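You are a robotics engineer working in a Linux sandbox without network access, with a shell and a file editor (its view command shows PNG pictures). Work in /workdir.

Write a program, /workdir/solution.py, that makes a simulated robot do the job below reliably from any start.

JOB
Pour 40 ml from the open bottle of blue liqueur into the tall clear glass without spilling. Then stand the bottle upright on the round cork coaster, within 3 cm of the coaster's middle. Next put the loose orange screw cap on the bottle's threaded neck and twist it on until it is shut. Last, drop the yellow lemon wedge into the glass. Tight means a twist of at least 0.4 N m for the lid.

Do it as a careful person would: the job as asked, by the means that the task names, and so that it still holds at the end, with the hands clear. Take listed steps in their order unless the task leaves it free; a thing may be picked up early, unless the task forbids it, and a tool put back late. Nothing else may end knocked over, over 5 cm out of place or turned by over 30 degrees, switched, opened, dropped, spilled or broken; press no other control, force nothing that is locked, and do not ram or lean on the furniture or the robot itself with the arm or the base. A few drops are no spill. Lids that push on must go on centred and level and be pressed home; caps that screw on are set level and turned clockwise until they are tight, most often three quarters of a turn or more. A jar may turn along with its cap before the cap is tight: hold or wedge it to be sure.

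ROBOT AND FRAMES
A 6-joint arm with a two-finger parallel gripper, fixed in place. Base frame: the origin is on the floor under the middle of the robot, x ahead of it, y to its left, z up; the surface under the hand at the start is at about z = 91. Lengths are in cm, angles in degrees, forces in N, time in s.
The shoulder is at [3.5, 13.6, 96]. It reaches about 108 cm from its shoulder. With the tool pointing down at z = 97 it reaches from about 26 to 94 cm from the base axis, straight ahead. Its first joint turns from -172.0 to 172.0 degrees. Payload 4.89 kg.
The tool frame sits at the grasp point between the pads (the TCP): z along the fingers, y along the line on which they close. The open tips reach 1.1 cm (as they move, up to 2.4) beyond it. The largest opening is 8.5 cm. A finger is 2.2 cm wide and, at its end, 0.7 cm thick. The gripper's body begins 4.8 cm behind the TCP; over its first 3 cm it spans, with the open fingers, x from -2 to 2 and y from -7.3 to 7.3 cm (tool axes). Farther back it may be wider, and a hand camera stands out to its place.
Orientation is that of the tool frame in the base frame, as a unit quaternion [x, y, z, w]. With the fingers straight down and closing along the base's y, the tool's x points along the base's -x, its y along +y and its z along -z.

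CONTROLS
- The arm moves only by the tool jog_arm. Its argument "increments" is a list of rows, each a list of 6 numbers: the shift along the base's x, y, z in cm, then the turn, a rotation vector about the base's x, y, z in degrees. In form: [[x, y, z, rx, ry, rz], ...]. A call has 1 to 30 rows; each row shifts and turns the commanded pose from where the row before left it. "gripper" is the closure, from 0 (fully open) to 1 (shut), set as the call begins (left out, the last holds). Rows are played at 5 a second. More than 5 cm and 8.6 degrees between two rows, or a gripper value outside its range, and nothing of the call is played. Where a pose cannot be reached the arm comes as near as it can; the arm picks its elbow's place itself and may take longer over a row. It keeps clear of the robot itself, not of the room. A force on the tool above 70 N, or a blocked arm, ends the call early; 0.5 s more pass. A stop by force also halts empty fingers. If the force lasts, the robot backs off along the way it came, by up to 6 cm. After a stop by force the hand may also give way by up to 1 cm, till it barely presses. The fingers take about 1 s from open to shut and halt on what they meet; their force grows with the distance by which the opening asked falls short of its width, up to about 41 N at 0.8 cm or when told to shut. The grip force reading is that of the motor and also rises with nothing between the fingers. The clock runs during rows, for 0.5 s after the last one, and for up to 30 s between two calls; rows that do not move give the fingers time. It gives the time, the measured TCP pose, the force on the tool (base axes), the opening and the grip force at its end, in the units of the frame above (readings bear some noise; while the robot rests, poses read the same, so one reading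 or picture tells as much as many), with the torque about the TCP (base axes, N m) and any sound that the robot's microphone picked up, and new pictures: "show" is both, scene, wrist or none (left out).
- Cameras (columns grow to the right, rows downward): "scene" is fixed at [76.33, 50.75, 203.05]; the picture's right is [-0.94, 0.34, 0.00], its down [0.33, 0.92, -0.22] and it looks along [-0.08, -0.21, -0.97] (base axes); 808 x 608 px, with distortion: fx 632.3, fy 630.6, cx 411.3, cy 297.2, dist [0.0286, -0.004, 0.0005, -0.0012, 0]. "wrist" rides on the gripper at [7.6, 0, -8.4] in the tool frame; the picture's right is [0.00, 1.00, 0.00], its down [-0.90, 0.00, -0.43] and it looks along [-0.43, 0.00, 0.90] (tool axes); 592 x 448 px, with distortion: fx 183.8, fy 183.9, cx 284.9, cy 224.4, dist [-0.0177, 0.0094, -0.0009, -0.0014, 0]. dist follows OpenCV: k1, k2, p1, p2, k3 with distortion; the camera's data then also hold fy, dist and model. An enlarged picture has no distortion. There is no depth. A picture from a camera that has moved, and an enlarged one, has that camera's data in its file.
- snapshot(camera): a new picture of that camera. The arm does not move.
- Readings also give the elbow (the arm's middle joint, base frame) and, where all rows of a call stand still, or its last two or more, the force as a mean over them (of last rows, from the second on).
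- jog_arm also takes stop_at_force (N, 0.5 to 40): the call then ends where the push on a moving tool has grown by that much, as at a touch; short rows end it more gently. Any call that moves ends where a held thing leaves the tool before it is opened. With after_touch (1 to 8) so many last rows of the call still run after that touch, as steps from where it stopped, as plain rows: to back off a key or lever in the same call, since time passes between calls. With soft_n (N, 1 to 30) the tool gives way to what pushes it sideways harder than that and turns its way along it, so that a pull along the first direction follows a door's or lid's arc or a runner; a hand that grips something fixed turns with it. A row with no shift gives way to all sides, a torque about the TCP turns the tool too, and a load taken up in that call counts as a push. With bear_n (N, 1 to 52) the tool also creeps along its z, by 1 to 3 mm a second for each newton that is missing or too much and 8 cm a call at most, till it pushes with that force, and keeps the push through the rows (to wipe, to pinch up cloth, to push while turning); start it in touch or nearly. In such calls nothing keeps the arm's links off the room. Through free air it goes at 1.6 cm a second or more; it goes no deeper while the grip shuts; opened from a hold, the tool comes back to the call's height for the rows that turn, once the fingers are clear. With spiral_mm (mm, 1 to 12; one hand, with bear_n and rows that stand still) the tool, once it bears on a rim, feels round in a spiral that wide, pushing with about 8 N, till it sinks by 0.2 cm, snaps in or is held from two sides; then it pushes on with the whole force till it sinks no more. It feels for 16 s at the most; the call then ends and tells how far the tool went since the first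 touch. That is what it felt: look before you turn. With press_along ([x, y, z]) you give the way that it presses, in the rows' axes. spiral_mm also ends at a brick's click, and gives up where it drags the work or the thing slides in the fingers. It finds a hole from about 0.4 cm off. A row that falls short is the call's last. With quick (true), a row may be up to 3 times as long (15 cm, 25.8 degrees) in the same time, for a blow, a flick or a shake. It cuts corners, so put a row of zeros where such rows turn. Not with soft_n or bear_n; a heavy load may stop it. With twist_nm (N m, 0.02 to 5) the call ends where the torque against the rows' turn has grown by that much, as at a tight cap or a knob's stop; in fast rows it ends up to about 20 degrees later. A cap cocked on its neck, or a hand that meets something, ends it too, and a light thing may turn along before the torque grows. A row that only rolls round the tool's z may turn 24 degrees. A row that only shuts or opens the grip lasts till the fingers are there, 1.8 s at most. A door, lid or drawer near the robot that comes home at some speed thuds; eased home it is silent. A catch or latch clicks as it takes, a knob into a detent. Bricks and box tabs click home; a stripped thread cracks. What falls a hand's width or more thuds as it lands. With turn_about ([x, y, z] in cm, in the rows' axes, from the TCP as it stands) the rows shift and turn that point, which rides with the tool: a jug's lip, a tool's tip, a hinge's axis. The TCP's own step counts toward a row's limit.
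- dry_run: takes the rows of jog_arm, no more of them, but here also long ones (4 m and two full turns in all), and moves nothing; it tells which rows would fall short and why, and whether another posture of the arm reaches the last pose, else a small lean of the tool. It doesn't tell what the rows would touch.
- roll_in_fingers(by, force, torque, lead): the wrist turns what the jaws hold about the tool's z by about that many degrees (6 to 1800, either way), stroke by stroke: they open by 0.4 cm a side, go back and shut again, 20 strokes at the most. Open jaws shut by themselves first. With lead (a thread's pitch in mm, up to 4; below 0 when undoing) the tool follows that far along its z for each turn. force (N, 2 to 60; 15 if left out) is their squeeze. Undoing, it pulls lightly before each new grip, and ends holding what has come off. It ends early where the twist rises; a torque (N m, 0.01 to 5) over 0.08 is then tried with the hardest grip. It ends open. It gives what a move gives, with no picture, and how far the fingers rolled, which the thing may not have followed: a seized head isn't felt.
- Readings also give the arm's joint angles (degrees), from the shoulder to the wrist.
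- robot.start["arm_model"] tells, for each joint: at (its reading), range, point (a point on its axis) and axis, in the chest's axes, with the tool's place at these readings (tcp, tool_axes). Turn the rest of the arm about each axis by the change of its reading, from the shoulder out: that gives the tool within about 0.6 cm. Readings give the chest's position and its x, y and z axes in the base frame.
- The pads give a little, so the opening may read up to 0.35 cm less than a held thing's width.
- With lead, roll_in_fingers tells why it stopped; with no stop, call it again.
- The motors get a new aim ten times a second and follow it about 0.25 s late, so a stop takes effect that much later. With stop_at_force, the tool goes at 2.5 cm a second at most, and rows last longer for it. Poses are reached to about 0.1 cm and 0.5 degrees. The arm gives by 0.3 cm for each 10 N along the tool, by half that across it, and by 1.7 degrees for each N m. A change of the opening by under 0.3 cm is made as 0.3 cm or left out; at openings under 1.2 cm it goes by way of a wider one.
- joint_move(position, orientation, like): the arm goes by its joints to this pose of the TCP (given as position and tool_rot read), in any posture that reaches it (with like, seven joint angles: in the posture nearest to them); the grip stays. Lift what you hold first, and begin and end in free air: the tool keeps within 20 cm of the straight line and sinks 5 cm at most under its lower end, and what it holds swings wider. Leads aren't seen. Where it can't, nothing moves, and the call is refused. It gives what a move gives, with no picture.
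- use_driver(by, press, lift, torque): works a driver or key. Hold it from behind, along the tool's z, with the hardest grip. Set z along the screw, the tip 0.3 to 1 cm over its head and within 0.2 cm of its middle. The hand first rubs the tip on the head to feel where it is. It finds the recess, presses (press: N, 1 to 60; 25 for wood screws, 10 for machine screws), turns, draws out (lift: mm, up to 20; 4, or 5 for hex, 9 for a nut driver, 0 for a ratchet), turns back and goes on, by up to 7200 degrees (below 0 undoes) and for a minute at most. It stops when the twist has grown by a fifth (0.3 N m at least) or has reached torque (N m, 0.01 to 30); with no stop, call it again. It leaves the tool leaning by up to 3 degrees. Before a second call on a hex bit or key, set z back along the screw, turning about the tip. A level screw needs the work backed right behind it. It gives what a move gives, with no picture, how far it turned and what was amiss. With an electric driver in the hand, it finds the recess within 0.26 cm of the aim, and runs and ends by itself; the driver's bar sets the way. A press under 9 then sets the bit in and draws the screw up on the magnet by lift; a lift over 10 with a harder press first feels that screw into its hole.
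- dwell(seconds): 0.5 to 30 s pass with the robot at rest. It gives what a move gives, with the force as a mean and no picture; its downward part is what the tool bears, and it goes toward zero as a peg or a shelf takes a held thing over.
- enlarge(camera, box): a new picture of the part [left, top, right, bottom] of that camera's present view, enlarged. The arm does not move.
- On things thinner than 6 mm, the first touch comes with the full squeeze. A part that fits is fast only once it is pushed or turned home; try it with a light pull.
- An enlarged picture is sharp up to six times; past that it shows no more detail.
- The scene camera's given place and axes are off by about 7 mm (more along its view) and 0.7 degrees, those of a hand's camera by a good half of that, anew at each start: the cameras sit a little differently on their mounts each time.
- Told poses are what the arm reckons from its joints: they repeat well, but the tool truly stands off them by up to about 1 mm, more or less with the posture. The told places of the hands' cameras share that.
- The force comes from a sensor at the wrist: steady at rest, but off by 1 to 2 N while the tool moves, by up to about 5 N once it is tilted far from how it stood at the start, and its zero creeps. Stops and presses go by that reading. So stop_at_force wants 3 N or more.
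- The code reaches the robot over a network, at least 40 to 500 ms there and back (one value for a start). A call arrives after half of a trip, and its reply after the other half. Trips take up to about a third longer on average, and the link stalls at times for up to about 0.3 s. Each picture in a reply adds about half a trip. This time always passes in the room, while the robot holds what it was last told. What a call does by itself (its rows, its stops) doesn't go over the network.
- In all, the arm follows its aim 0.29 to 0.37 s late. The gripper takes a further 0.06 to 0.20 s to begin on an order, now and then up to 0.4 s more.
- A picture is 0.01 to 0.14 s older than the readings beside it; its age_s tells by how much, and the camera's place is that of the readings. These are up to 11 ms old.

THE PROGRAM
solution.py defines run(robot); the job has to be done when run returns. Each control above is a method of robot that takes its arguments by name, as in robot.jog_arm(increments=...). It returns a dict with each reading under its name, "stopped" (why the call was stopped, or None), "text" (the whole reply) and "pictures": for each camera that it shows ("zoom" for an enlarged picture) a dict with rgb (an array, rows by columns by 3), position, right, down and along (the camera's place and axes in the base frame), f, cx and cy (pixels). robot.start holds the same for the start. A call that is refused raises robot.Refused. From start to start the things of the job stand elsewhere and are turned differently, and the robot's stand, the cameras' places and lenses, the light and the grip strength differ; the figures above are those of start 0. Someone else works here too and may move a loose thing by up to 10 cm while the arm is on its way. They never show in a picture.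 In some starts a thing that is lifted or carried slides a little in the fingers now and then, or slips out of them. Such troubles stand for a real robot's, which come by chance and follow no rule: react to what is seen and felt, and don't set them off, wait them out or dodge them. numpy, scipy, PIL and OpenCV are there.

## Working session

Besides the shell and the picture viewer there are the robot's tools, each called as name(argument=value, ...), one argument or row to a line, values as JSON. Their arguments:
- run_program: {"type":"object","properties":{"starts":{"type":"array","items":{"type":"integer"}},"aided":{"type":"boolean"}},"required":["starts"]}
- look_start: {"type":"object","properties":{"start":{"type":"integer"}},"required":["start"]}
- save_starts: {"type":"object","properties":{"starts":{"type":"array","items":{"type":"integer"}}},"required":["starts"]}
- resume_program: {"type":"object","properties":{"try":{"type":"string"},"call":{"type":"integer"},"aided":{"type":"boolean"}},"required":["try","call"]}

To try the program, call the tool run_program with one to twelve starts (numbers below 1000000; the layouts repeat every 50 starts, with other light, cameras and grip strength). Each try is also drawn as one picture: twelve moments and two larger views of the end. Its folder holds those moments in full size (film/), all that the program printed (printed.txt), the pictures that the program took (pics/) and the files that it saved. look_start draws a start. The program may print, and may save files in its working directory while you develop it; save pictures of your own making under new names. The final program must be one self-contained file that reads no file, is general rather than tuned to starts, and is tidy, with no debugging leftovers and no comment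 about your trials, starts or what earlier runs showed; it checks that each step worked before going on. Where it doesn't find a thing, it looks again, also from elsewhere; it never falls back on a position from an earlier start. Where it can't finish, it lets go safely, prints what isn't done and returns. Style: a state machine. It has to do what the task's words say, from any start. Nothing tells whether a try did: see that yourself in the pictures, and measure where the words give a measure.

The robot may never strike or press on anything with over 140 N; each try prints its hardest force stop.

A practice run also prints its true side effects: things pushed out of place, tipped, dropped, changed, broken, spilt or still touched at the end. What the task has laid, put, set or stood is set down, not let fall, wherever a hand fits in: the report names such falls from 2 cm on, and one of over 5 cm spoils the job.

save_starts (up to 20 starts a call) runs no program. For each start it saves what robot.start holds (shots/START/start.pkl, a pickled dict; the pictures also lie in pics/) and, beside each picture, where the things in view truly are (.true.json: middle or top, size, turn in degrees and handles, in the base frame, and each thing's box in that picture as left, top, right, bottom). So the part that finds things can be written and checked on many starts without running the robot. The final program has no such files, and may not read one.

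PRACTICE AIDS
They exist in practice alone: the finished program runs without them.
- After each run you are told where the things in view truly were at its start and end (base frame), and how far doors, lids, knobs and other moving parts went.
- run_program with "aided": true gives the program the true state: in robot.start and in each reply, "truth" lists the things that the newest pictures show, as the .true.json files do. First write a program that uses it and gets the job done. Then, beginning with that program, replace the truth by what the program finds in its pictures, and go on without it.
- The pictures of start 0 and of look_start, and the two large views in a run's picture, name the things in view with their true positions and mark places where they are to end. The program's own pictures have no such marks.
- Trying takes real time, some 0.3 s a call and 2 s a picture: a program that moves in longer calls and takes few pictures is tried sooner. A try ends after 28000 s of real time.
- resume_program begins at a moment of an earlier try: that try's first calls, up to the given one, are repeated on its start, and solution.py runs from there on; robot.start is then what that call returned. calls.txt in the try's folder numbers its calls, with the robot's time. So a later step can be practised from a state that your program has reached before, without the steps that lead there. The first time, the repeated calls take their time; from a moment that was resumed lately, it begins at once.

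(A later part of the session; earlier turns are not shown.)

```bash
cd /workdir; wc dev/src/*; sed -n 1,420p dev/src/e_job.py
```

```text
  166  1100  7216 dev/src/a_head.py
  444  3175 23900 dev/src/b_room.py
  278  1910 14326 dev/src/c_vision.py
  126   608  6155 dev/src/d_robot.py
  597  2793 28014 dev/src/e_job.py
 1611  9586 79611 total
# ---------------------------------------------------------------- the job

HEIGHTS = {"bottle": BOTTLE_HEIGHT, "glass": GLASS_HEIGHT, "coaster": 0.4, "cap": 1.2, "lemon": 0.3, "lime": 0.3}
SQUEEZES = {"bottle": 0.0, "cap": 0.0, "lemon": 1.35}  # the opening asked
HELD_GAPS = {"bottle": (6.7, 7.8), "cap": (3.1, 3.7), "lemon": (1.5, 5.0)}
WORK_AREA = [BASE[:2] + reach * heading(azimuth)[:2] for reach in (58, 86) for azimuth in (12, -12, 36, 60)]
STEPS = {"poured": "pour the measure", "stood": "stand the bottle on the coaster", "capped": "put the cap on",
         "tight": "twist the cap tight", "garnished": "drop the lemon wedge into the glass"}
MOST_VISITS = {"line_up": 40, "dose": 24, "recover": 16}  # and 10 for any other state


class Job:
    """A state machine: each state is a method that returns the name of the next one."""

    def __init__(self, robot):
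        self.arm = Arm(robot)
        self.scene, self.hand = Camera(self.arm, "scene"), Camera(self.arm, "wrist")
        self.room = Room(self.scene.first.place)
        self.room.note_arm(self.arm.joints, OPEN)
        self.seen = {}  # where the fixed camera last saw each thing that stands on the counter
        self.lengthwise = 0.0  # azimuth of the lemon wedge
        self.base = 0.0  # height of the bottle's foot above the counter
        self.calibrated, self.done = False, set()
        self.holding, self.origin, self.taken = None, None, None  # the held thing, its spot and the pose it was taken in
        self.grip, self.pour = None, None
        self.poured, self.doses = 0.0, []
        self.cap, self.lean = None, 0  # the cap's foot in the tool frame, and the lean of the fingers on it
        self.edges = None  # how the hand camera saw the cap when it was taken
        self.wedge = None  # the wedge's middle and length in the tool frame
        self.failed = []  # the hand's axes in pinches that did not lift the wedge
        self.crowded = False  # whether the wedge has to be laid elsewhere, where the hand has room round it

    def run(self, state):
        visits = Counter()
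        while state:
            visits[state] += 1
            if visits[state] > MOST_VISITS.get(state, 10):
                state = "give_up"
            try:
                state = self.step(state)
            except (Trouble, self.arm.robot.Refused) as trouble:
                print(f"{state}: {trouble}")
                dbg("TROUBLE", trouble)
                state = None if state == "give_up" else "recover"
        undone = [words for step, words in STEPS.items() if step not in self.done]
        print("Not done: " + "; ".join(undone) if undone else f"Done, with {self.poured:.0f} ml in the glass.")

    def step(self, state):
        return getattr(self, state)()

    def next_state(self):
        if not self.calibrated:
            return "calibrate"
        if "stood" not in self.done:
            if norm(self.room.spots["coaster"] - BASE[:2]) > PALM_REACH:
                return "draw_coaster"
            if self.crowded:
                return "shift_lemon" if self.holding else "take_lemon"
            if self.holding != "bottle":
                return "take_bottle"
            return "stand_bottle" if "poured" in self.done else "aim"
        if "capped" not in self.done:
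            return "set_cap" if self.holding else "take_cap"
        if "tight" not in self.done:
            return "tighten_cap"
        if "garnished" not in self.done:
            return "take_lemon" if not self.holding else "shift_lemon" if self.crowded else "drop_lemon"
        return None

    # ------------------------------------------------------------ looking

    def find(self, view, name, spot, half):
        if name == "bottle":
            return find_bottle(view, spot, half, self.base)
        if name == "glass":
            return find_glass(view, spot, half, empty=half > 15 and not self.poured)
        covered = [(self.room.spots["bottle"], BOTTLE_RADIUS + 0.3, 31)] if "bottle" in self.room.spots else []
        if self.poured:
            covered.append((self.room.spots["glass"], RIM_RADIUS, 6))
        if "stood" in self.done:
            covered.append((self.room.spots["coaster"], COASTER_RADIUS + 0.7, COASTER_HEIGHT))
        found = find_low_things(view, spot, half + POSTS[name][0][0] + 1, HEIGHTS[name], covered)
        spot, lengthwise = found.get(name, (None, 0))
        if name == "lemon" and spot is not None:
            self.lengthwise = lengthwise
        return spot

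    def top(self, name):
        return at(self.room.spots[name], HEIGHTS[name] + self.base * (name == "bottle"))

    def hides(self, point, radius):
        return self.room.hidden(self.arm.joints, self.arm.gap, self.load(), point, radius) > 1.5

    def note(self, name, spot):
        self.seen[name] = spot
        self.room.put(name, spot)

    def watch(self):
        """Look at all that stands on the counter; returns the names of the things that have been moved."""
        view, moved = self.scene.snapshot(), []
        for name, before in self.seen.items():
            if not self.hides(self.top(name), POSTS[name][-1][0]):
                spot = self.find(view, name, before, 12)
                if spot is None:
                    dbg("missed", name)
                if spot is not None and norm(spot - before) > 1.2:
                    dbg("moved", name, before, spot, TRUE.get(name, {}).get("centre"))
                    self.note(name, spot)
                    moved.append(name)
        return moved

    def search(self, name):
        """Find a thing anew: where it was and then all over, with the fixed camera and then from the hand."""
        dbg("search", name)
        last = [self.room.spots[name]] if name in self.room.spots else []
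        for camera, spot in itertools.product((self.scene, self.hand), last + WORK_AREA):
            point = at(spot, HEIGHTS[name])
            if camera is self.hand and self.holding != "bottle":
                self.travel(plan_overview(self.room, spot), OVERHAND)
            elif self.hides(point, 12):
                self.stand_aside(point, 12)
            found = self.find(camera.close_up(point, 22), name, spot, 17)
            if found is not None:
                dbg("found", name, found, TRUE.get(name, {}).get("centre"))
                return self.note(name, found)
        raise Trouble(f"the {name} is nowhere to be seen")

    def look_at_cap(self):
        return self.hand.close_up(self.arm.place + self.arm.axes @ self.cap + UP, 3.5)

    def cap_edges(self, view, slide):
        """The edges of the held cap, had it slid so far along the fingers."""
        return edge_misses(view, self.arm.place + self.arm.axes @ (self.cap + (0, 0, slide)))

    def follow_cap(self):
        """Follow a slide of the held cap along the fingers; tells whether it still sits well."""
        view = self.look_at_cap()
        dbg("cap change", self.cap_edges(view, 0.0) - self.edges)
        if abs(self.cap_edges(view, 0.0) - self.edges)[1] < 0.13:
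            return True
        misfit, slide = min((norm(self.cap_edges(view, slide) - self.edges), slide) for slide in np.arange(-7, 8) / 10)
        dbg("cap slide", slide, misfit)
        self.cap[2] += slide
        return misfit < 0.17 and 2.2 < self.cap[2] < 3.6

    def find_capped(self):
        """The axis of the capped bottle, from the hand above it."""
        spot, top = self.room.spots["bottle"], COASTER_HEIGHT + CAPPED_HEIGHT
        view = self.hand.close_up(at(spot, top - 1), 4.5)
        spot = fit_round(view, spot, CAP_RADIUS, top - CAP_HEIGHT, top, (1.2, 0.6, 0.3))[0]
        dbg("capped", spot, TRUE.get("cap", {}).get("centre"), TRUE.get("bottle", {}).get("tilt"))
        if spot is None:
            raise Trouble("the cap is not on the bottle")
        self.room.put("bottle", spot)
        return spot

    # ------------------------------------------------------------ moving

    def load(self):
        return self.grip.load() if self.holding == "bottle" else SMALL_LOAD if self.holding else ()

    def go(self, joints, straight=False):
        corners = [self.arm.joints, joints]
        if not straight:
            corners = self.room.route(*corners, self.arm.gap, self.load(), self.holding == "bottle")
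        self.arm.follow(corners, 3.2 if self.holding or straight else 4.4)
        self.check_hold()

    def travel(self, pose, posture, straight=False):
        joints = joints_for(*pose, posture)
        if joints is None:
            raise Trouble("a pose is out of reach")
        self.go(joints, straight)

    def stand_aside(self, point, radius):
        self.go(self.room.aside(self.arm.joints, self.arm.gap, self.load(), point, radius))

    def holds(self, name):
        return HELD_GAPS[name][0] < self.arm.gap < HELD_GAPS[name][1]

    def check_hold(self):
        if self.holding and not self.holds(self.holding):
            raise Trouble(f"the {self.holding} is not in the fingers")

    def descend(self, *poses):
        for pose in poses[:-1]:
            self.arm.line(*pose)
        self.arm.line(*poses[-1], speed=1.0, stop_at_force=8)
        if self.arm.stopped:
            raise Trouble("the fingers came down on something")

    def take(self, name, lift, speed=1.2):
        """Shut the fingers on a thing and lift it."""
        self.arm.open_to(SQUEEZES[name])
        self.holding, self.origin, self.taken = name, self.room.spots.pop(name), self.arm.joints
        self.seen.pop(name, None)
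        self.check_hold()
        self.arm.line(self.arm.place + lift * UP, speed=speed)
        self.check_hold()

    def put_back(self):
        """Carry the held thing back to where it was taken, and set it down."""
        place, axes, _ = skeleton(self.taken)
        rise = 11 if self.holding == "bottle" else 4
        self.travel((place + rise * UP, axes), np.sign(self.taken[4]))
        self.set_down(rise + 1)

    def set_down(self, depth):
        """Lower the held thing onto its spot, and draw the hand back."""
        arm = self.arm
        arm.touch(-depth * UP, 6)
        arm.open_to(min(arm.gap + 2.5, OPEN))
        self.note(self.holding, self.origin)
        self.holding = None
        arm.line(arm.place - 7.5 * arm.axes[:, 2], speed=1.5)

    def tilt(self):
        return np.degrees(np.arccos(np.clip((self.arm.axes @ turn(Y, self.grip.pitch))[2, 0], -1, 1)))

    def tip(self, tilt, back):
        self.arm.glide(*zip(*[self.pour.pose(angle, back) for angle in np.linspace(self.tilt(), tilt, 12)]), 3.2)

    def right_bottle(self):
        """Draw the bottle back from the glass and bring it upright."""
        if norm(self.arm.place - self.pour.ready()[0]) < Pour.BACK / 2:
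            self.tip(READY, 0)
            self.arm.line(*self.pour.ready(Pour.BACK))
        self.grip.pitch = self.grip.upright_pitch
        self.tip(0, Pour.BACK)
        self.pour = None

    # ------------------------------------------------------------ states

    def survey(self):
        view, middle = self.scene.first, np.mean(WORK_AREA, 0)
        for name in HEIGHTS:
            spot = self.find(view, name, middle, 58)
            if spot is not None:
                self.note(name, spot)
        self.room.edges = counter_edges(view, WORK_AREA)
        for name in HEIGHTS:
            if name not in self.seen and name != "lime":
                self.search(name)
        return "calibrate"

    def calibrate(self):
        """Correct the hand camera's mount on the coaster, and then the fixed camera's."""
        places, azimuth = plan_calibration(self.room)
        self.travel((places[0], downward(azimuth)), OVERHAND)
        spot, sightings = self.room.spots["coaster"], []
        for pair, roll in ((0, 0), (1, 0), (1, 180), (0, 180)):
            if pair and roll:
                self.arm.jog([[0, 0, 0, 0, 0, -20]] * 9)
            if sightings:
                self.arm.line(places[pair], downward(azimuth - roll))
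            view = self.hand.close_up(self.top("coaster"), COASTER_RADIUS + 3.5)
            centre, points = fit_round(view, spot, COASTER_RADIUS, 0.0, COASTER_HEIGHT, (3.0, 1.2, 0.8))
            if centre is None:
                self.search("coaster")
                return "calibrate"
            sightings.append((view, points, pair))
        self.hand.mount, spot, miss = fit_hand_mount(sightings, spot)
        dbg("mount", self.hand.mount, spot, miss, TRUE.get("coaster", {}).get("centre"))
        before = self.seen["coaster"]
        self.search("coaster")
        if miss > 0.06 or norm(self.seen["coaster"] - before) > 1.2:
            return "calibrate"
        view = self.scene.first
        self.scene.mount = fit_scene_mount(view, at(self.seen["coaster"], HEIGHTS["coaster"]), spot)
        for name, seen in self.seen.items():
            point = at(seen, HEIGHTS[name])
            self.note(name, view.landing(view.rays(point), point[2], self.scene.mount))
        self.room.put("coaster", spot)
        self.calibrated, self.crowded = True, bottle_would_block_lemon(self.room, self.lengthwise)
        return self.next_state()

    def draw_coaster(self):
        """Slide the coaster a little nearer, so that the palm will reach the cap."""
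        if self.holding:
            self.put_back()
        arm, ((behind, axes), drawn) = self.arm, plan_drawing(self.room)
        arm.open_to(4.0)
        self.travel((behind + 4 * UP, axes), OVERHAND)
        arm.line(behind + 1.5 * UP, axes)
        if coaster_edge_shows(self.hand.close_up(self.top("coaster"), 9), self.room.spots["coaster"], behind):
            self.descend((behind, axes))
            arm.line(*drawn, speed=0.4, stop_at_force=10)
        arm.line(behind + 4 * UP, speed=1.5)
        self.search("coaster")
        dbg("drawn", self.room.spots["coaster"], TRUE.get("coaster", {}).get("centre"))
        self.crowded = bottle_would_block_lemon(self.room, self.lengthwise)
        return self.next_state()

    def take_bottle(self):
        arm, spot = self.arm, self.room.spots["bottle"]
        self.grip, azimuth = plan_bottle_grip(self.room, self.base)
        arm.open_to(OPEN)
        self.travel(self.grip.approach(spot, azimuth, self.base)[0], SIDEWAYS)
        if self.watch():
            return "take_bottle"
        spot = find_neck(self.hand.close_up(self.top("bottle") - 2 * UP, 5), spot, self.base)
        dbg("collar", spot, TRUE.get("bottle", {}).get("centre"))
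        if spot is None:
            self.search("bottle")
            return "take_bottle"
        self.room.put("bottle", spot)
        look, short, around = self.grip.approach(spot, azimuth, self.base)
        for pose, speed in ((short, 3.0), (around, 1.2)):
            arm.line(*pose, speed=speed)
            arm.rest(0.5)
            if "bottle" in self.watch():
                arm.line(*short, speed=1.5)
                arm.line(*look)
                return "take_bottle"
        empty, self.grip.slack = arm.force[2], 4.0
        self.take("bottle", 4, speed=0.6)
        if empty - arm.force[2] > BOTTLE_WEIGHT:
            arm.line(arm.place + 4 * UP, speed=0.8)
        dbg("weight", empty - arm.force[2])
        if empty - arm.force[2] <= BOTTLE_WEIGHT:
            self.set_down(arm.place[2] - around[0][2] + 1)
        return self.next_state()

    def aim(self):
        self.pour = None
        pour = plan_pour(self.room, self.grip)
        self.travel(pour.pose(0, Pour.BACK), SIDEWAYS)
        if self.watch():
            return "aim"
        self.pour = pour
        self.tip(READY, Pour.BACK)
        return "line_up"

    def line_up(self):
        """Bring the mouth over the glass, as the fixed camera sees the two."""
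        arm, pour, grip = self.arm, self.pour, self.grip
        arm.line(*pour.ready())
        self.check_hold()
        axes = arm.axes @ turn(Y, grip.pitch)
        reach = (COLLAR_FOOT + COLLAR_TOP) / 2 - grip.height
        collar = arm.place + reach * axes[:, 0]
        view = self.scene.close_up((collar + self.top("glass")) / 2, 10)
        glass = self.find(view, "glass", pour.glass, 3)
        shifts = np.arange(-6, 3, 0.1)[:, None, None] * axes[:, 0] + np.arange(-3.5, 3.5, 0.1)[:, None] * axes[:, 2]
        shift = find_collar(view, collar, axes, shifts)
        dbg("line up", glass, TRUE.get("glass", {}).get("centre"), None if shift is None else shift @ axes)
        if glass is None or shift is None:
            self.right_bottle()
            self.search("glass")
            return "aim"
        along, _, beyond = shift @ axes
        grip.height, grip.slack = grip.height - along, 1.0
        grip.pitch -= np.degrees(np.arctan2(beyond, reach))
        moved = norm(glass - pour.glass)
        pour.glass = glass
        self.note("glass", glass)
        if grip.height > SHOULDER:
            self.right_bottle()
            self.put_back()
            return "take_bottle"
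        return "line_up" if max(moved, norm(shift)) > 1.0 else "dose"

    def dose(self):
        """Pour part of what is missing, by the clock, and then read the level."""
        arm, pour = self.arm, self.pour
        brim, portion = fit_brim(self.doses) + self.poured / ML_PER_DEGREE, 0.9 + 0.44 * (MEASURE - self.poured)
        self.tip(brim + (portion / (2.5 * FLOW)) ** (2 / 3), 0)
        began, tilt = arm.time, self.tilt()
        waits = abs(outflow(tilt - brim, 2.3 + 0.2 * np.arange(9)) - portion).argmin()
        places, axes = map(np.array, zip(*[pour.pose(tilt - back) for back in (0, 1.5, 4, 8, 13, 17, 20, 22)]))
        arm.jog([*[STILL] * waits, *np.hstack([np.diff(places, axis=0), turn_between(axes[:-1], axes[1:])])])
        seconds = arm.time - began - 0.2
        arm.line(*pour.ready(Pour.BACK))
        self.check_hold()
        volume = gauge(self.hand.close_up(at(pour.glass, 2.5), 4.0), pour.glass)
        dbg("DOSE %.2f %.2f %.1f past %.2f wanted %.1f predicted %.1f got %.1f" % (tilt, seconds, volume, tilt - brim, portion, outflow(tilt - brim, seconds), volume - self.poured))
        self.doses.append((tilt, seconds, self.poured, volume))
        self.poured = volume
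        stalled = len(self.doses) > 5 and volume < self.doses[-6][2] + 2
        if volume < MEASURE - (3.0 if stalled else 1.7):
            return "give_up" if stalled else "line_up"
        self.done.add("poured")
        self.right_bottle()
        return "stand_bottle"

    def stand_bottle(self):
        arm, spot = self.arm, self.room.spots["coaster"]
        azimuth = cheapest(hold_options(self.room, spot, COASTER_HEIGHT, self.grip), "the coaster is out of reach")
        rise = 3.5 + self.grip.slack
        self.travel(self.grip.pose(spot, azimuth, rise), SIDEWAYS)
        view = self.scene.close_up(self.top("coaster"), 9)
        coaster = fit_round(view, spot, COASTER_RADIUS, 0.0, COASTER_HEIGHT, (1.0, 0.7))[0]
        dbg("coaster", coaster, TRUE.get("coaster", {}).get("centre"))
        if coaster is None or norm(coaster - spot) > 0.6:
            self.search("coaster")
            if norm(self.seen["coaster"] - spot) > 0.6:
                return self.next_state()
            self.travel(self.grip.pose(spot, azimuth, rise), SIDEWAYS)
        if not arm.touch(-(rise + 1.5) * UP, 6):
            raise Trouble("the bottle did not come to rest")
        arm.open_to(OPEN)
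        self.holding, self.base = None, COASTER_HEIGHT
        self.note("bottle", spot)
        arm.line(arm.place - 7.5 * heading(azimuth), speed=1.5)
        arm.line(*self.grip.approach(spot, azimuth, self.base)[0])
        spot = find_neck(self.hand.close_up(self.top("bottle") - 2 * UP, 5), spot, self.base)
        dbg("collar", spot, TRUE.get("bottle", {}).get("centre"))
        if spot is None:
            raise Trouble("the bottle does not stand where it was put")
        self.note("bottle", spot)
        if norm(spot - self.room.spots["coaster"]) < COASTER_RADIUS - BOTTLE_RADIUS:
            self.done.add("stood")
            del self.seen["coaster"]
        return self.next_state()

    def take_cap(self):
        arm = self.arm
        self.watch()
        posture, azimuth, self.lean = plan_cap_grip(self.room)
        axes = downward(azimuth, self.lean)
```

```bash
cd /workdir; sed -n 420,600p dev/src/e_job.py; sed -n 138,160p dev/src/b_room.py | head -5; grep -n "def paths_between" -A 22 dev/src/b_room.py
```

```text
        axes = downward(azimuth, self.lean)
        arm.open_to(5.5)
        self.travel(pinch_poses(self.room.spots["cap"], axes, 5.5, 0.5)[0], posture)
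        view = self.hand.close_up(self.top("cap"), 4.5)
        spot = fit_round(view, self.room.spots["cap"], CAP_RADIUS, 0, CAP_HEIGHT, (1.2, 0.6, 0.3))[0]
        dbg("cap", spot, TRUE.get("cap", {}).get("centre"))
        if spot is None:
            self.search("cap")
            return "take_cap"
        self.room.put("cap", spot)
        look, pinch = pinch_poses(spot, axes, 5.5, 0.5)
        self.descend(look, pinch)
        self.cap = (at(spot, 0) - arm.place) @ arm.axes * (1, 0, 1)
        arm.open_to(0)
        self.edges = self.cap_edges(self.look_at_cap(), 0.0)
        dbg("edges", self.edges)
        if (abs(self.edges) > (0.6, 0.25)).any():
            arm.open_to(5.5)
            arm.line(*look, speed=1.5)
            return "take_cap"
        self.take("cap", 7)
        return "set_cap"

    def set_cap(self):
        arm = self.arm
        _, azimuth, stroke = plan_screwing(self.room, self.lean, self.cap)
        axes = downward(azimuth, self.lean)
        mouth = self.top("bottle")
        self.travel(cap_pose(mouth, self.cap, axes, HOVER), OVERHAND)
        if not self.follow_cap():
            self.put_back()
            return "take_cap"
        spot = find_neck(self.hand.close_up(mouth - UP, 5), mouth[:2], self.base)
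        dbg("collar", spot, TRUE.get("bottle", {}).get("centre"))
        if spot is None:
            self.search("bottle")
            return "set_cap"
        self.room.put("bottle", spot)
        if norm(spot - self.room.spots["coaster"]) > 2.8:
            self.done.discard("stood")
            self.base = 0.0
            self.put_back()
            self.search("coaster")
            return "take_bottle"
        arm.settle(*cap_pose(spot, self.cap, axes, 0.8))
        arm.touch(-3.5 * UP, 5, 0.3)
        dbg("sunk", self.top("bottle") - arm.place - arm.axes @ self.cap, self.lean, stroke)
        rows = [STILL] * 3 + [[0, 0, 0, 0, 0, -8]] * (stroke // 8)
        while rows:
            arm.jog(rows[:30], bear_n=15, twist_nm=0.15, turn_about=(arm.axes @ self.cap).tolist(),
                    press_along=[0, 0, -1])
            rows = [] if arm.stopped else rows[30:]
        sunk = self.top("bottle") - arm.place - arm.axes @ self.cap
        dbg("sunk", sunk)
        arm.unload()
        if sunk[2] < 1.4:
            arm.line(arm.place + (3 + sunk[2]) * UP, speed=1.0)
            self.put_back()
            return "take_cap"
        arm.open_to(OPEN)
        self.holding = None
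        self.done.add("capped")
        del self.seen["bottle"]
        return "tighten_cap"

    def tighten_cap(self):
        """Turn the cap with the palm, pressing so hard that the bottle holds until the cap is tight."""
        arm = self.arm
        azimuth, above = plan_palm(self.room)
        self.go(above, straight=norm(arm.place - self.top("bottle")) < 5)
        spot = self.find_capped()
        self.travel(palm_pose(spot, azimuth, 0.6), OVERHAND, straight=True)
        arm.settle(*palm_pose(spot, azimuth, 0.6))
        zero, twists = arm.torque[2], [0.0]
        if not arm.touch(-1.3 * UP, 6):
            raise Trouble("the palm did not meet the cap")
        arm.jog([STILL] * 10, bear_n=45)
        arm.rest(0.5)
        while arm.joints[5] < 140 and min(twists[-2:]) < TIGHT + 0.04 and sum(twist > 0.3 for twist in twists) < 5:
            give = (arm.force - PALM_PUSH * UP) * (0.012, 0.012, 0.009)
            arm.jog([[*give, 0, 0, 0]] * 4 + [[0, 0, 0, 0, 0, -3.0 if max(twists) < 0.1 else -1.5]] * 9)
            twists.append(arm.torque[2] - zero)
            if arm.stopped or twists[-1] < max(twists) - 0.15 or norm(arm.place - palm_pose(spot, 0)[0]) > 0.9:
                break
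        proud = arm.place[2] - palm_pose(spot, 0)[0][2]
        dbg("twists", np.array(twists), "proud", proud)
        arm.unload()
        self.go(np.r_[above[:5], arm.joints[5]], straight=True)
        if norm(self.find_capped() - self.room.spots["coaster"]) > 3.0:
            raise Trouble("the bottle has crept off the coaster")
        if sum(twist > TIGHT for twist in twists) >= 2 and abs(proud) < 0.35:
            self.done.add("tight")
            self.go(raised(arm.joints, COUNTER + 40, 10), straight=True)
        return self.next_state()

    def take_lemon(self):
        arm = self.arm
        self.watch()
        before, planned = self.room.spots["lemon"], self.lengthwise
        posture, axes, gap = cheapest(lemon_grips(self.room, planned, self.failed), "no way to take the lemon wedge")
        arm.open_to(gap)
        self.travel(pinch_poses(before, axes, gap, 0.2)[0], posture)
        spot = self.find(self.hand.close_up(self.top("lemon"), 5), "lemon", before, 3)
        dbg("lemon", spot, self.lengthwise, TRUE.get("lemon", {}).get("centre"), TRUE.get("lemon", {}).get("yaw"), "lean", np.degrees(np.arccos(min(1, -axes[2, 2]))))
        if spot is None:
            self.search("lemon")
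            spot = self.room.spots["lemon"]
            self.travel(pinch_poses(before, axes, gap, 0.2)[0], posture)
        self.room.put("lemon", spot)
        if norm(spot - before) > 1.5 or abs((self.lengthwise - planned + 90) % 180 - 90) > 12:
            return "take_lemon"
        self.descend(*pinch_poses(spot, axes, gap, 0.2))
        self.wedge = (at(spot, WEDGE_HEIGHT / 2) - arm.place) @ arm.axes * (1, 0, 1), heading(self.lengthwise) @ arm.axes
        self.failed.append(axes)
        self.take("lemon", 6)
        self.failed.pop()
        self.crowded |= gap == ASKEW
        return self.next_state()

    def shift_lemon(self):
        self.crowded = False
        self.origin, self.taken = plan_laying(self.room, skeleton(self.taken)[1])
        self.put_back()
        return self.next_state()

    def drop_lemon(self):
        arm, before = self.arm, self.room.spots["glass"]
        posture, place, axes = plan_drop(self.room, *self.wedge)
        self.travel((place + 5 * UP, axes), posture)
        arm.line(place, axes, speed=1.5)
        glass = self.find(self.scene.close_up(self.top("glass"), 9), "glass", before, 0.8)
        dbg("glass", glass, TRUE.get("glass", {}).get("centre"))
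        if glass is None:
            arm.line(place + 5 * UP, axes)
            self.search("glass")
            if norm(self.room.spots["glass"] - before) > 0.6:
                return "drop_lemon"
            self.travel((place + 5 * UP, axes), posture)
            arm.line(place, axes, speed=1.5)
        self.check_hold()
        arm.open_to(min(arm.gap + 2.5, OPEN))
        self.holding = None
        arm.line(place + 5 * UP)
        self.stand_aside(at(before, 3), 12)
        if holds_wedge(self.scene.close_up(at(before, 3), 9), before):
            self.done.add("garnished")
        else:
            self.search("lemon")
        return self.next_state()

    def recover(self):
        """Get the hand clear, find out what it still holds and where things are, and go on."""
        arm = self.arm
        arm.rest(0.5)
        arm.unload()
        lost = self.holding if self.holding and not self.holds(self.holding) else None
        if lost:
            self.holding, self.pour = None, None
            arm.open_to(OPEN if lost == "bottle" else 5.5)
            self.room.put(lost, arm.place if arm.place[2] > COUNTER + 20 else self.origin)
        if self.pour:
            self.right_bottle()
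        if not self.holding and self.room.clearance(arm.joints, arm.gap)[0] < 1.5:
            arm.line(arm.place - 7 * arm.axes[:, 2], speed=1.5)
        if lost:
            self.search(lost)
        self.watch()
        return self.next_state()

    def give_up(self):
        if self.pour:
            self.right_bottle()
        if self.holding:
            self.put_back()


def run(robot):
    Job(robot).run("survey")


def paths_between(start, goal):
    """Ways between two sets of joint angles: direct, or raised and drawn in."""
    yield [start, goal]
140:def paths_between(start, goal):
141-    """Ways between two sets of joint angles: direct, or raised and drawn in."""
142-    yield [start, goal]
143-    for height, pull in itertools.product(COUNTER + np.array([8, 16, 24, 32, 38, 46, 54]), (0, 12, 25)):
144-        up, over = raised(start, height, pull), raised(goal, height, pull)
145-        yield from ([start, up, goal], [start, over, goal], [start, up, over, goal])
146-        for middle in ((up + over) / 2, np.r_[up[:3], over[3] + sum(up[1:3] - over[1:3]), over[4:]],
147-                       np.r_[over[:3], up[3] + sum(over[1:3] - up[1:3]), up[4:]]):
148-            yield [start, raised(start, height, 0), middle, raised(goal, height, 0), goal]
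149-
150-
151-def explore(start, goal, free):
152-    """A way between two sets of joint angles, from random trees of `free` legs that grow from both ends."""
153-    chance, trees = np.random.default_rng(0), ([[start]], [[goal]])
154-    low, high = np.clip([np.minimum(start, goal) - 45, np.maximum(start, goal) + 45], *JOINT_RANGE)
155-    for side in (0, 1) * 2000:
156-        target = chance.uniform(low, high)
157-        branch = min(trees[side], key=lambda path: norm(path[-1] - target))
158-        node = branch[-1] + (target - branch[-1]) * min(chance.uniform(10, 60) / norm(target - branch[-1]), 1)
159-        wrist = (skeleton(node)[2][-1] - BASE) @ heading(node[0])
160-        if abs(node[4]) > IN_LINE and node[2] > 15 and wrist > 20 and free(branch[-1], node):
161-            other = min(trees[1 - side], key=lambda path: norm(path[-1] - node))
162-            trees[side].append([*branch, node])
```

```bash
cd /workdir; cat dev/src/c_vision.py; cat dev/wrap.py; cat solution.py
```

```text
# ---------------------------------------------------------------- pictures

class View:
    """A picture with its camera; `mount` (shift, turn) corrects the camera's told pose."""

    def __init__(self, picture, mount):
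        self.rgb = picture["rgb"].astype(np.float32)
        self.told_place = np.array(picture["position"], float)
        self.told_axes = np.column_stack([picture[axis] for axis in ("right", "down", "along")])
        self.focal = np.array([picture["f"], picture.get("fy") or picture["f"]])
        self.middle = np.array([picture["cx"], picture["cy"]])
        self.size = np.array(self.rgb.shape[1::-1])
        self.lens = np.zeros(5) if picture.get("dist") is None else np.array(picture["dist"], float)
        self.place, self.axes = self.mounted(mount)

    def mounted(self, mount):
        return self.told_place + self.told_axes @ mount[:3], self.told_axes @ turn(mount[3:], 1)

    def rays(self, points):
        """The points in the camera's own axes."""
        return (np.asarray(points, float) - self.place) @ self.axes

    def landing(self, rays, heights, mount):
        """Where rays would meet their heights if the camera were mounted otherwise."""
        place, axes = self.mounted(mount)
        rays = rays @ axes.T
        return place[:2] + rays[..., :2] * ((heights - place[2]) / rays[..., 2])[..., None]

    def pixels(self, points):
        rays = self.rays(points)
        x, y = np.moveaxis(rays[..., :2] / np.maximum(rays[..., 2:], 0.01), -1, 0).clip(-2, 2)
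        k1, k2, p1, p2, k3 = self.lens
        r2 = x * x + y * y
        gain = 1 + r2 * (k1 + r2 * (k2 + r2 * k3))
        return self.middle + self.focal * np.stack([x * gain + 2 * p1 * x * y + p2 * (r2 + 2 * x * x),
                                                    y * gain + 2 * p2 * x * y + p1 * (r2 + 2 * y * y)], -1)

    def shows(self, points):
        pixels = self.pixels(points)
        return ((pixels >= 0) & (pixels <= self.size - 1)).all(-1)

    def colours(self, grid):
        """The picture resampled at a grid of points in space."""
        pixels = self.pixels(grid).astype(np.float32)
        pitch = np.median(norm(np.diff(pixels, axis=1), axis=-1))
        source = blur(self.rgb, min(0.45 * pitch, 6)) if pitch > 1.5 else self.rgb
        return cv2.remap(source, pixels, None, cv2.INTER_LINEAR, borderMode=cv2.BORDER_REPLICATE)


def level_grid(spot, half, step, height):
    span = np.arange(-half, half + step / 2, step)
    x, y = np.meshgrid(spot[0] + span, spot[1] + span)
    return np.dstack([x, y, np.full_like(x, COUNTER + height)])


def blur(image, sigma):
    return cv2.GaussianBlur(image, (0, 0), sigma)


def lightness(colours):
    return np.log(colours.mean(-1) + 15)


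def tints(colours):
    """Red against blue, and green against red, each as a share of the brightness."""
    red, green, blue = np.moveaxis(colours, -1, 0)
    total = red + green + blue + 40
    return (red - blue) / total, (green - red) / total


def shifted(image, right, down):
    move = np.float32([[1, 0, right], [0, 1, down]])
    return cv2.warpAffine(image, move, image.shape[::-1], flags=cv2.INTER_LINEAR | cv2.WARP_INVERSE_MAP,
                          borderMode=cv2.BORDER_REPLICATE)


def ring_score(image, radius, width, full, count):
    """For each pixel, how much of the circle round it is a thin ridge `full` high (0 to 1)."""
    score = np.zeros_like(image)
    for angle in np.arange(count) * 2 * np.pi / count:
        c, s = np.cos(angle), np.sin(angle)
        ridge = image - np.maximum(shifted(image, width * c, width * s), shifted(image, -width * c, -width * s))
        score += shifted(np.clip(ridge / full, 0, 1), radius * c, radius * s)
    return score / count


def summit(grid, score, least):
    """The middle of the highest peak of a score, or None if it is too low."""
    top = grid[np.unravel_index(score.argmax(), score.shape)]
    weights = np.maximum(score - 0.8 * score.max(), 0) * (norm(grid - top, axis=-1) < 0.6)
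    return np.tensordot(weights, grid[..., :2], 2) / weights.sum() if score.max() >= least else None


def find_bottle(view, spot, half, base=0.0):
    """A dark mouth over an orange collar over blue liquid."""
    step = 0.16 if half > 8 else 0.08
    grid = level_grid(spot, half, step, base + BOTTLE_HEIGHT)
    mouth = ring_score(-blur(lightness(view.colours(grid)), 0.06 / step), MOUTH_RADIUS / step, 0.4 / step, 0.1, 16)
    warm = tints(view.colours(grid - (BOTTLE_HEIGHT - COLLAR_TOP + 0.2) * UP))[0]
    collar = ring_score(blur(warm, 0.11 / step), 1.6 / step, 0.7 / step, 0.05, 16)
    warm = tints(view.colours(grid - 16 * UP))[0]
    blue = blur(np.clip((cv2.blur(warm, (int(20 / step),) * 2) - warm) / 0.05, 0, 1), 1.5 / step)
    return summit(grid, np.cbrt(mouth * collar * blue) * view.shows(grid), 0.5)


def find_glass(view, spot, half, empty):
    """A thin dark ring at the height of the rim; an empty glass is hardly darker than the counter."""
    step = 0.14 if half > 8 else 0.07
    grid = level_grid(spot, half + RIM_RADIUS + 1, step, GLASS_HEIGHT)
    light = blur(lightness(view.colours(grid)), 0.09 / step)
    score = ring_score(-light, RIM_RADIUS / step, 0.45 / step, 0.06, 28) * view.shows(grid)
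    score *= abs(grid[..., :2] - spot).max(-1) <= half
    if empty:
        shade = cv2.blur(light, (int(12 / step),) * 2) - blur(light, 1.2 / step)
        score *= np.clip(1.8 - shade / 0.15, 0, 1)
    return summit(grid, score, 0.52)


def find_low_things(view, spot, half, height, covered):
    """Coaster, cap and wedges by colour and size: {name: (spot, azimuth of its length)}.

    What lies behind the upright cylinders (spot, radius, height) in `covered` is left out.
    """
    step = 0.2 if half > 8 else 0.08
    grid = level_grid(spot, half, step, height)
    warm, leaf = (tint - np.median(tint) for tint in tints(view.colours(grid)))
    yellow = blur(warm + leaf / 2, 0.12 / step) * view.shows(grid)
    rays = grid - view.place
    for axis, radius, tall in covered:
        share = ((axis - view.place[:2]) * rays[..., :2]).sum(-1) / (rays[..., :2] ** 2 + 1e-6).sum(-1)
        top = max((COUNTER + tall - view.place[2]) / rays[0, 0, 2], 0)
        nearest = view.place[:2] + share.clip(top, 1)[..., None] * rays[..., :2]
        yellow[norm(nearest - axis, axis=-1) < radius] = 0
    count, labels, stats, _ = cv2.connectedComponentsWithStats((yellow > 0.05).astype(np.uint8))
    found = {}
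    for label in range(1, count):
        if stats[label, cv2.CC_STAT_AREA] * step ** 2 < 3:
            continue
        blob = labels == label
        strength = np.percentile(yellow[blob], 80)
        blob &= yellow > strength / 2
        points = grid[blob][:, :2]
        spreads, directions = np.linalg.eigh(np.cov(points.T))
        width, length = 4 * np.sqrt(np.maximum(spreads, 0))
        hue = np.median(leaf[blob] / np.maximum(warm[blob], 0.01))
        misfits = {
            "coaster": [(width - 9.7) / 1.5, (length - 9.8) / 1.2, (hue + 0.45) / 0.25],
            "cap": [(width - 3.35) / 0.7, (length - 3.9) / 1.4, (hue + 0.45) / 0.25],
            "lemon": [(width - 2.1) / 0.9, (length - 4.7) / 1.2, (hue + 0.17) / 0.2],
            "lime": [(width - 2.2) / 1.0, (length - 4.5) / 1.2, (hue - 0.45) / 0.35],
        }
        name = min(misfits, key=lambda key: norm(misfits[key]))
        misfit = norm(misfits[name]) + max(0.09 - strength, 0) * 40
        rank = misfit + norm(points.mean(0) - spot) / half
        if misfit < 1.5 and rank < found.get(name, [np.inf])[0]:
            found[name] = rank, points.mean(0), azimuth_of(directions[:, 1])
    return {name: (spot, lengthwise) for name, (_, spot, lengthwise) in found.items()}


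def counter_edges(view, spots):
    """The two directions of the counter's edges, from the straight lines round the things."""
    grid = level_grid(np.mean(spots, 0), 55, 0.3, 0)
    light = blur(lightness(view.colours(grid)), 1.0)
    slope = cv2.Scharr(light, cv2.CV_32F, 1, 0) + 1j * cv2.Scharr(light, cv2.CV_32F, 0, 1)
    weights = np.minimum(abs(slope), 1.0) ** 2 * cv2.erode(view.shows(grid).astype(np.uint8), np.ones((9, 9)))
    angles = np.degrees(np.angle(slope)) % 90
    votes = np.bincount(np.round(angles).astype(int).ravel() % 90, weights.ravel(), 90)
    return turn(UP, np.argmax(sum(np.roll(votes, k) for k in range(-2, 3))))[:2, :2]


def outline(view, spot, radius, foot, top, reach):
    """Points on the outline of an upright orange cylinder, each at the height of the edge that forms it."""
    angles = np.radians(np.arange(0, 360, 4))
    outward = np.column_stack([np.cos(angles), np.sin(angles), 0 * angles])
    rim = at(spot, 0) + radius * outward
    facing = ((view.place - rim) * outward).sum(1) > 0
    rim[:, 2] += np.where(facing, foot, top)
    offsets = np.linspace(-reach, reach, 61)
    scans = rim[:, None] + offsets[:, None] * outward[:, None]
    colours = cv2.GaussianBlur(view.colours(scans), (0, 1), 1.2)
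    warm = tints(colours)[0]
    drop = warm[:, :-6] - warm[:, 6:]
    rows = np.arange(len(angles))
    near = abs(np.arange(drop.shape[1]) - drop.argmax(1)[:, None]) <= 4
    weights = np.maximum(drop, 0) * near + 1e-9
    edge = (weights * offsets[3:-3]).sum(1) / weights.sum(1)
    good = (drop[rows, drop.argmax(1)] > 0.035) & view.shows(scans).all(1)
    return (rim + edge[:, None] * outward)[good]


def fit_round(view, spot, radius, foot, top, reaches):
    """The axis of an upright orange cylinder near a spot and the points of its outline; None if it isn't there."""
    for reach in reaches:
        points = outline(view, spot, radius, foot, top, reach)
        if len(points) < 20:
            return None, points
        fit = least_squares(lambda centre: norm(points[:, :2] - centre, axis=1) - radius, spot, loss="cauchy",
                            f_scale=reach / 8)
        spot = fit.x
    return spot if (abs(fit.fun) < reach / 4).sum() >= 22 else None, points


def coaster_edge_shows(view, spot, beside):
    """Whether the edge of a coaster at a spot shows where it is nearest to a point beside it."""
    outward = outline(view, spot, COASTER_RADIUS, 0.0, COASTER_HEIGHT, 1.0)[:, :2] - spot
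    near = outward @ heading(azimuth_of(beside[:2] - spot))[:2] > 0.92 * norm(outward, axis=1)
    return (near & (abs(norm(outward, axis=1) - COASTER_RADIUS) < 0.5)).sum() >= 6


def find_collar(view, middle, axes, shifts):
    """The one among the shifts that lays a ring, square to axes[:, 0], on the bottle's orange collar; or None."""
    warm = blur(tints(view.rgb)[0], 1.0)
    angles = np.radians(np.arange(0, 360, 10))
    ring = np.column_stack([0 * angles, np.cos(angles), np.sin(angles)]) @ axes.T
    points = middle + shifts.reshape(-1, 1, 3) + (COLLAR_RADIUS - 0.13) * ring
    width = int(0.8 * view.focal[0] / norm(middle - view.place)) | 1
    thin = cv2.morphologyEx(warm, cv2.MORPH_TOPHAT, cv2.getStructuringElement(cv2.MORPH_ELLIPSE, (width, width)))
    score = cv2.remap(np.clip(thin / 0.15, 0, 1), view.pixels(points).astype(np.float32), None, cv2.INTER_LINEAR).mean(1)
    weights = np.maximum(score - 0.92 * score.max(), 0)
    return weights @ shifts.reshape(-1, 3) / weights.sum() if score.max() > 0.5 else None


def find_neck(view, spot, base):
    """The axis of the standing bottle, to a millimetre, from a close-up of its collar; or None."""
    shifts = level_grid((0, 0), 3.0, 0.1, -COUNTER)
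    shift = find_collar(view, at(spot, base + (COLLAR_FOOT + COLLAR_TOP) / 2), level(0), shifts)
    if shift is None:
        return None
    return fit_round(view, spot + shift[:2], COLLAR_RADIUS, base + COLLAR_FOOT, base + COLLAR_TOP, (0.4, 0.3))[0]


def gauge(view, spot):
    """The volume in the glass, from the blue that begins at its floor and ends at the edges of the surface."""
    heights, toward = np.arange(-0.2, 5.8, 0.02), azimuth_of(view.place[:2] - spot)
    arc = BORE_RADIUS * np.array([heading(toward + off) for off in range(-35, 36)])

    def rises(wall):
        """How the blue and the lightness grow up a part of the wall."""
        logs = np.log(blur(view.colours(wall + heights[:, None, None] * UP), 1.0) + 8)
        rise = np.pad(np.sort(logs[8:] - logs[:-8], 1)[:, 11:-11].mean(1), ((4, 4), (0, 0)))
        return rise[:, 2] - rise[:, 0], rise.mean(1)

    def edges(aside):
        axis = at(spot, 0) + aside * heading(toward + 90)
        (blue, light), (far_blue, _) = rises(axis + arc), rises(axis - arc)
        return blue, np.maximum(-light, 0), maximum_filter1d(np.maximum(-far_blue, 0), 7)

    def middle(profile, index):
        inside = abs(heights - heights[index]) < 0.15
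        return np.average(heights[inside], weights=np.maximum(profile[inside] - profile[inside].max() / 2, 1e-9))

    blue, near, far = max(map(edges, np.arange(-9, 10) / 10), key=lambda found: (found[1] * found[2]).max())
    surface = (near * far).argmax()
    floor = blue * (abs(heights - GLASS_FLOOR) < 1.0) * (heights < heights[surface] - 0.12)
    dbg("gauge %.2f floor %.3f near %.3f far %.3f" % (heights[surface], floor.max(), near[surface], far[surface]))
    if floor.max() < 0.02 or near[surface] < 0.03 or far[surface] < 0.04:
        return FILM if min(blue.max(), far.max()) > 0.045 else 0.0
    depth = middle(near, surface) - middle(blue, (floor > 0.6 * floor.max()).argmax() + 2)
    return max(np.pi * BORE_RADIUS ** 2 * (depth - MENISCUS), FILM)


def holds_wedge(view, spot):
    """Whether a yellow patch lies in the blue at the bottom of the glass."""
    grid = level_grid(spot, 6, 0.08, 2.8)
    yellow = blur(sum(tint - np.median(tint) for tint in tints(view.colours(grid))), 5)
    dbg("yellow", yellow[norm(grid[..., :2] - spot, axis=-1) < 2.6].max())
    return yellow[norm(grid[..., :2] - spot, axis=-1) < 2.6].max() > 0.025


def edge_misses(view, foot):
    """How far the near and the far edge of the held cap's outline stand out from where they should be."""
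    points = outline(view, foot[:2], CAP_RADIUS, foot[2] - COUNTER, foot[2] - COUNTER + CAP_HEIGHT, 0.7)
    outward, toward = (points - foot)[:, :2], (view.place - foot)[:2]
    facing = outward @ toward / norm(outward, axis=1) / norm(toward)
    arcs = [norm(outward[side * facing > 0.75], axis=1) - CAP_RADIUS for side in (1, -1)]
    return np.array([np.median(arc) if len(arc) > 5 else np.inf for arc in arcs])


"""dev harness: logs every call with the truth, checkpoints the job's state"""
import sys,os,pickle,json,time,traceback,importlib.util
import numpy as np
np.set_printoptions(precision=2,suppress=True,linewidth=220)
SH={'blue curacao bottle':'bottle','tall glass':'glass','coaster':'coaster','lemon wedge':'lemon','lid':'cap','lime wedge':'lime'}
def log(*a):
    with open('log.txt','a') as f: f.write(' '.join(str(x) for x in a)+'\n')
class Proxy:
    def __init__(s,robot,n=0):
        s._r=robot; s.start=robot.start; s.Refused=robot.Refused; s.n=n; s.T={}; s.shown={}; s.pics=0; s.see(robot.start)
    def see(s,r):
        out=''
        for t in r.get('truth') or []:
            if t['name'] not in SH: continue
            k=SH[t['name']]; s.T[k]=t; v=np.r_[t['centre'],t['yaw'],t['tilt']]; o=s.shown.get(k)
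            if o is None or abs(v-o)[:3].max()>0.25 or abs(v-o)[3:].max()>2:
                s.shown[k]=v; out+=' |%s %s y%g t%g'%(k,','.join('%.1f'%x for x in v[:3]),v[3],v[4])
        return out
    def slide(s,r):
        job=s.__dict__.get('job'); T={SH[t['name']]:t for t in r.get('truth') or [] if t['name'] in SH}
        if not job: return
        last=s.__dict__.setdefault('last',{}); h=job.holding
        for k,t in T.items():
            c=np.array(t['centre'])
            if k!=h and k in last and not(k=='cap' and c[2]>110) and np.linalg.norm(c-last[k])>1.0 and k!=s.__dict__.get('was'): log('   > MOVED',k,last[k],c,'tilt',t['tilt'],'hand',r.get('position'))
            last[k]=c
            if k==s.__dict__.get('was') and k!=h: s.was=None
        if h: s.was=h
        if h in T and 'tool_rot' in r:
            from scipy.spatial.transform import Rotation
            v=(np.array(T[h]['centre'])-r['position'])@Rotation.from_quat(r['tool_rot']).as_matrix(); o=s.__dict__.get('rel')
            if o is None or np.linalg.norm(v-o)>0.3: log('   > HELD' if o is None else '   > SLID',h,v,'tilt',T[h]['tilt'],'call',s.n); s.rel=v
        elif not h: s.rel=None
    def __getattr__(s,name):
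        if name.startswith('_'): raise AttributeError(name)
        f=getattr(s._r,name)
        def call(**k):
            try: r=f(**k)
            except Exception as e: log('  REFUSED',name,str(e)[:200]); raise
            s.n+=1; o={a:(round(b,2) if isinstance(b,float) else b) for a,b in k.items() if a not in('increments','position','orientation','like','box')}
            line='  #%d %s%s%s'%(s.n,name[:5],len(k['increments']) if 'increments' in k else '',' '+str(o).replace("'",'').replace(' ','') if o else '')
            if 'position' in r and name!='snapshot': line+=(' t%.1f p%s F%s T%s g%s'%(r['time'],r['position'],r.get('mean force',r['ft_force']),r['wrist_torque'],r['finger_gap'])).replace(', ',',')
            if r.get('stopped'): line+=' STOP '+r['stopped'][:50]
            std=('time','position','tool_rot','ft_force','wrist_torque','finger_gap','grasp_force','joint angles','elbow','chest','mean force','joints allow')
            ex=[l[:160] for l in r['text'].split('\n') if l and l!=r.get('stopped') and not l.startswith(std)] if not r.get('pictures') else []
            for c,p in (r.get('pictures') or {}).items():
                import cv2
                os.makedirs('v',exist_ok=True); d={a:b for a,b in p.items() if a!='rgb'}; d['png']=cv2.imencode('.png',p['rgb'])[1].tobytes(); d['truth']=dict(s.T,**{SH[t['name']]:t for t in r.get('truth') or [] if t['name'] in SH}); d['state']=getattr(s,'state',None)
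                job=getattr(s,'job',None)
                if job: d['mount']=(job.hand if k.get('camera')=='wrist' else job.scene).mount.copy(); d['tool']=(job.arm.place,job.arm.axes); d['spots']=dict(job.room.spots)
                pickle.dump(d,open('v/%03d.pkl'%s.n,'wb'))
            log(line,*ex,s.see(r)); s.slide(r)
            return r
        return call
def run(robot,resume=None,stop=None,hook=None):
    spec=importlib.util.spec_from_file_location('core','/workdir/dev/core.py'); core=importlib.util.module_from_spec(spec); sys.modules['core']=core; spec.loader.exec_module(core)
    P=Proxy(robot); core.dbg=lambda *a: log('   >',*a); core.TRUE=P.T
    if resume:
        class U(pickle.Unpickler):
            def persistent_load(s,i): return P
        P.n,name,job=U(open('/workdir/runs/%s/ck_%s.pkl'%resume,'rb')).load(); job.arm.robot=P
    else: job,name=core.Job(P),'survey'
    P.job=job
    if hook: hook(core,job,P)
    step=core.Job.step
    def stepped(self,name):
        class K(pickle.Pickler):
            def persistent_id(s,o): return 1 if o is P else None
        K(open('ck_%d.pkl'%P.n,'wb')).dump((P.n,name,self)); log('STATE',name,'call',P.n); P.state=name
        if name==stop or P.n>330: return None
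        return step(self,name)
    core.Job.step=stepped
    try: job.run(name)
    except Exception: log(traceback.format_exc()); print('CRASH',traceback.format_exc()[-200:])
import sys; sys.path.insert(0,'/workdir/dev')
import wrap
def run(robot): wrap.run(robot)
```

```bash
cd /workdir; W=200 sh dev/l.sh 057_122 | tail -80; cat dev/l.sh dev/q.sh; ls runs | tail -30
```

```text
STATE take_bottle call 123
  #124 j3 {gripper:0.0} t268.6 p[71.1,24.66,120.58] F[0.22,-1.48,-0.77] T[0.05,-0.09,0.04] g8.52 
  #125 j4 t270.5 p[69.78,23.89,120.61] F[0.6,-1.6,-0.2] T[0.02,-0.02,0.12] g8.52 
  #126 snaps s 
  #127 enlar w 
   > collar [76.88 26.55] [76.8, 26.6, 106.5]
  #128 j9 t273.9 p[69.93,23.91,103.55] F[0.3,-1.6,0.5] T[-0.02,0.07,0.12] g8.52 
  #129 dwell {seconds:0.5} t275.1 p[69.93,23.91,103.56] F[0.3,-1.63,0.39] T[-0.02,0.09,0.14] g8.52 
  #130 snaps s 
   > missed coaster
  #131 j10 t278.5 p[76.88,26.56,103.61] F[0.6,-1.8,-0.4] T[0.02,-0.04,0.18] g8.52 
  #132 dwell {seconds:0.5} t279.7 p[76.87,26.54,103.62] F[0.37,-1.82,-0.38] T[0.03,-0.07,0.18] g8.52 
  #133 snaps s 
  #134 j3 {gripper:1.0} t282.6 p[76.85,26.56,103.62] F[-0.03,-1.74,-0.21] T[-0.02,-0.06,0.14] g7.08 
  #135 j10 t285.5 p[76.88,26.56,107.53] F[0.7,-1.9,-10.9] T[0.03,-0.06,0.18] g7.08  |bottle 76.9,26.6,110.4 y96 t0
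   > HELD bottle [ 2.87 -0.03  0.02] tilt 0 call 135
  #136 j9 t288.2 p[76.91,26.6,111.53] F[0.5,-1.5,-10.8] T[0.03,-0.04,0.11] g7.15  |bottle 77.0,26.7,109.4 y94 t0
   > SLID bottle [-2.13 -0.05  0.13] tilt 0 call 136
   > weight 10.42
STATE stand_bottle call 136
   > TROUBLE the coaster is out of reach
STATE recover call 136
  #137 dwell {seconds:0.5} t289.4 p[76.91,26.6,111.54] F[0.27,-1.45,-10.82] T[0.03,-0.07,0.1] g7.15 
  #138 snaps s 
STATE stand_bottle call 138
   > TROUBLE the coaster is out of reach
STATE recover call 138
  #139 dwell {seconds:0.5} t291.1 p[76.91,26.6,111.53] F[0.27,-1.48,-10.78] T[0.01,0.02,0.1] g7.15 
  #140 snaps s 
STATE stand_bottle call 140
   > TROUBLE the coaster is out of reach
STATE recover call 140
  #141 dwell {seconds:0.5} t292.7 p[76.91,26.6,111.53] F[0.29,-1.46,-10.76] T[0.04,-0.07,0.07] g7.15 
  #142 snaps s 
STATE stand_bottle call 142
   > TROUBLE the coaster is out of reach
STATE recover call 142
  #143 dwell {seconds:0.5} t294.3 p[76.91,26.6,111.53] F[0.3,-1.44,-10.76] T[0.04,-0.07,0.1] g7.15 
  #144 snaps s 
STATE stand_bottle call 144
   > TROUBLE the coaster is out of reach
STATE recover call 144
  #145 dwell {seconds:0.5} t295.9 p[76.91,26.6,111.54] F[0.3,-1.49,-10.76] T[0.04,-0.07,0.07] g7.15 
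  #146 snaps s 
STATE stand_bottle call 146
   > TROUBLE the coaster is out of reach
STATE recover call 146
  #147 dwell {seconds:0.5} t297.6 p[76.91,26.6,111.54] F[0.26,-1.46,-10.75] T[0.02,-0.04,0.09] g7.15 
  #148 snaps s 
STATE stand_bottle call 148
   > TROUBLE the coaster is out of reach
STATE recover call 148
  #149 dwell {seconds:0.5} t299.2 p[76.91,26.6,111.54] F[0.3,-1.42,-10.79] T[0.03,-0.06,0.14] g7.15 
  #150 snaps s 
STATE stand_bottle call 150
   > TROUBLE the coaster is out of reach
STATE recover call 150
  #151 dwell {seconds:0.5} t300.8 p[76.91,26.6,111.54] F[0.27,-1.4,-10.85] T[0.04,-0.07,0.11] g7.15 
  #152 snaps s 
STATE stand_bottle call 152
   > TROUBLE the coaster is out of reach
STATE recover call 152
  #153 dwell {seconds:0.5} t302.4 p[76.91,26.6,111.54] F[0.22,-1.43,-10.83] T[0.03,-0.06,0.1] g7.15 
  #154 snaps s 
STATE stand_bottle call 154
   > TROUBLE the coaster is out of reach
STATE recover call 154
  #155 dwell {seconds:0.5} t304.1 p[76.91,26.6,111.54] F[0.23,-1.39,-10.84] T[0.04,-0.06,0.09] g7.15 
  #156 snaps s 
STATE give_up call 156
  #157 j4 t306.3 p[76.71,26.54,114.62] F[-0.7,-1.2,-0.8] T[0.03,-0.16,0.13] g3.67 STOP4 |bottle 77.2,26.8,106.5 y96 t1
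   > SLID bottle [-8.12 -0.11  0.53] tilt 1 call 157
   > TROUBLE the arm was held up
# compact log of a run (default: newest)
d=${1:+/workdir/runs/$(echo $1 | sed 's/_/_start/')}; d=${d:-$(ls -d /workdir/runs/* | tail -1)}
sed 's/jog_a/j/; s/STOP stopped in row \([0-9]*\):[^|]*/STOP\1 /; s/turn_about.*press_along[^}]*//; s/stop_at_force/saf/; s/ {camera:\(.\)[a-z]*}/ \1/' $d/log.txt | cut -c1-${W:-200}
# very short log: only what needs attention
for d in $(ls -d /workdir/runs/${1}_*); do echo "== ${d##*/}: $(grep '^STATE' $d/log.txt | awk '{print $2}' | grep -v line_up | uniq -c | awk '{printf "%s%s ",$2,($1>1?"x"$1:"")}' | sed 's/survey calibrate //; s/take_bottle aim dose/pour/; s/stand_bottle take_cap set_cap tighten_cap/CAP/; s/take_lemon drop_lemon/LEMON/')"
echo "   ml: $(grep DOSE $d/log.txt | awk '{printf "%s ",$5}') $(grep twists $d/log.txt | sed 's/.*twists//; s/ 0\.0[0-9]*//g; s/-0\.0[0-9]*//g; s/  */ /g; s/\(\.[0-9][0-9]\)[0-9]*/\1/g' | tr '\n' ' ') $(grep '> yellow' $d/log.txt | cut -c6-17 | tr '\n' ' ')"
grep -E "TROUBLE|MOVED|> moved|SLID|> search|REFUSED|Error|None|hardest.*STOP|force on the tool passe" $d/log.txt | grep -v "search coaster\|SLID lemon \[ *-1[0-9]" | sed 's/^ *> //; s/  */ /g' | cut -c1-130 | head -${N:-12}; done
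054_start122
054_start125
054_start126
054_start127
054_start129
054_start130
054_start132
055_start104
055_start108
055_start109
055_start117
055_start118
055_start122
055_start129
055_start130
055_start148
055_start149
056_start122
056_start133
056_start134
056_start135
056_start136
056_start137
056_start138
056_start139
056_start140
056_start141
056_start142
056_start143
057_start122
```

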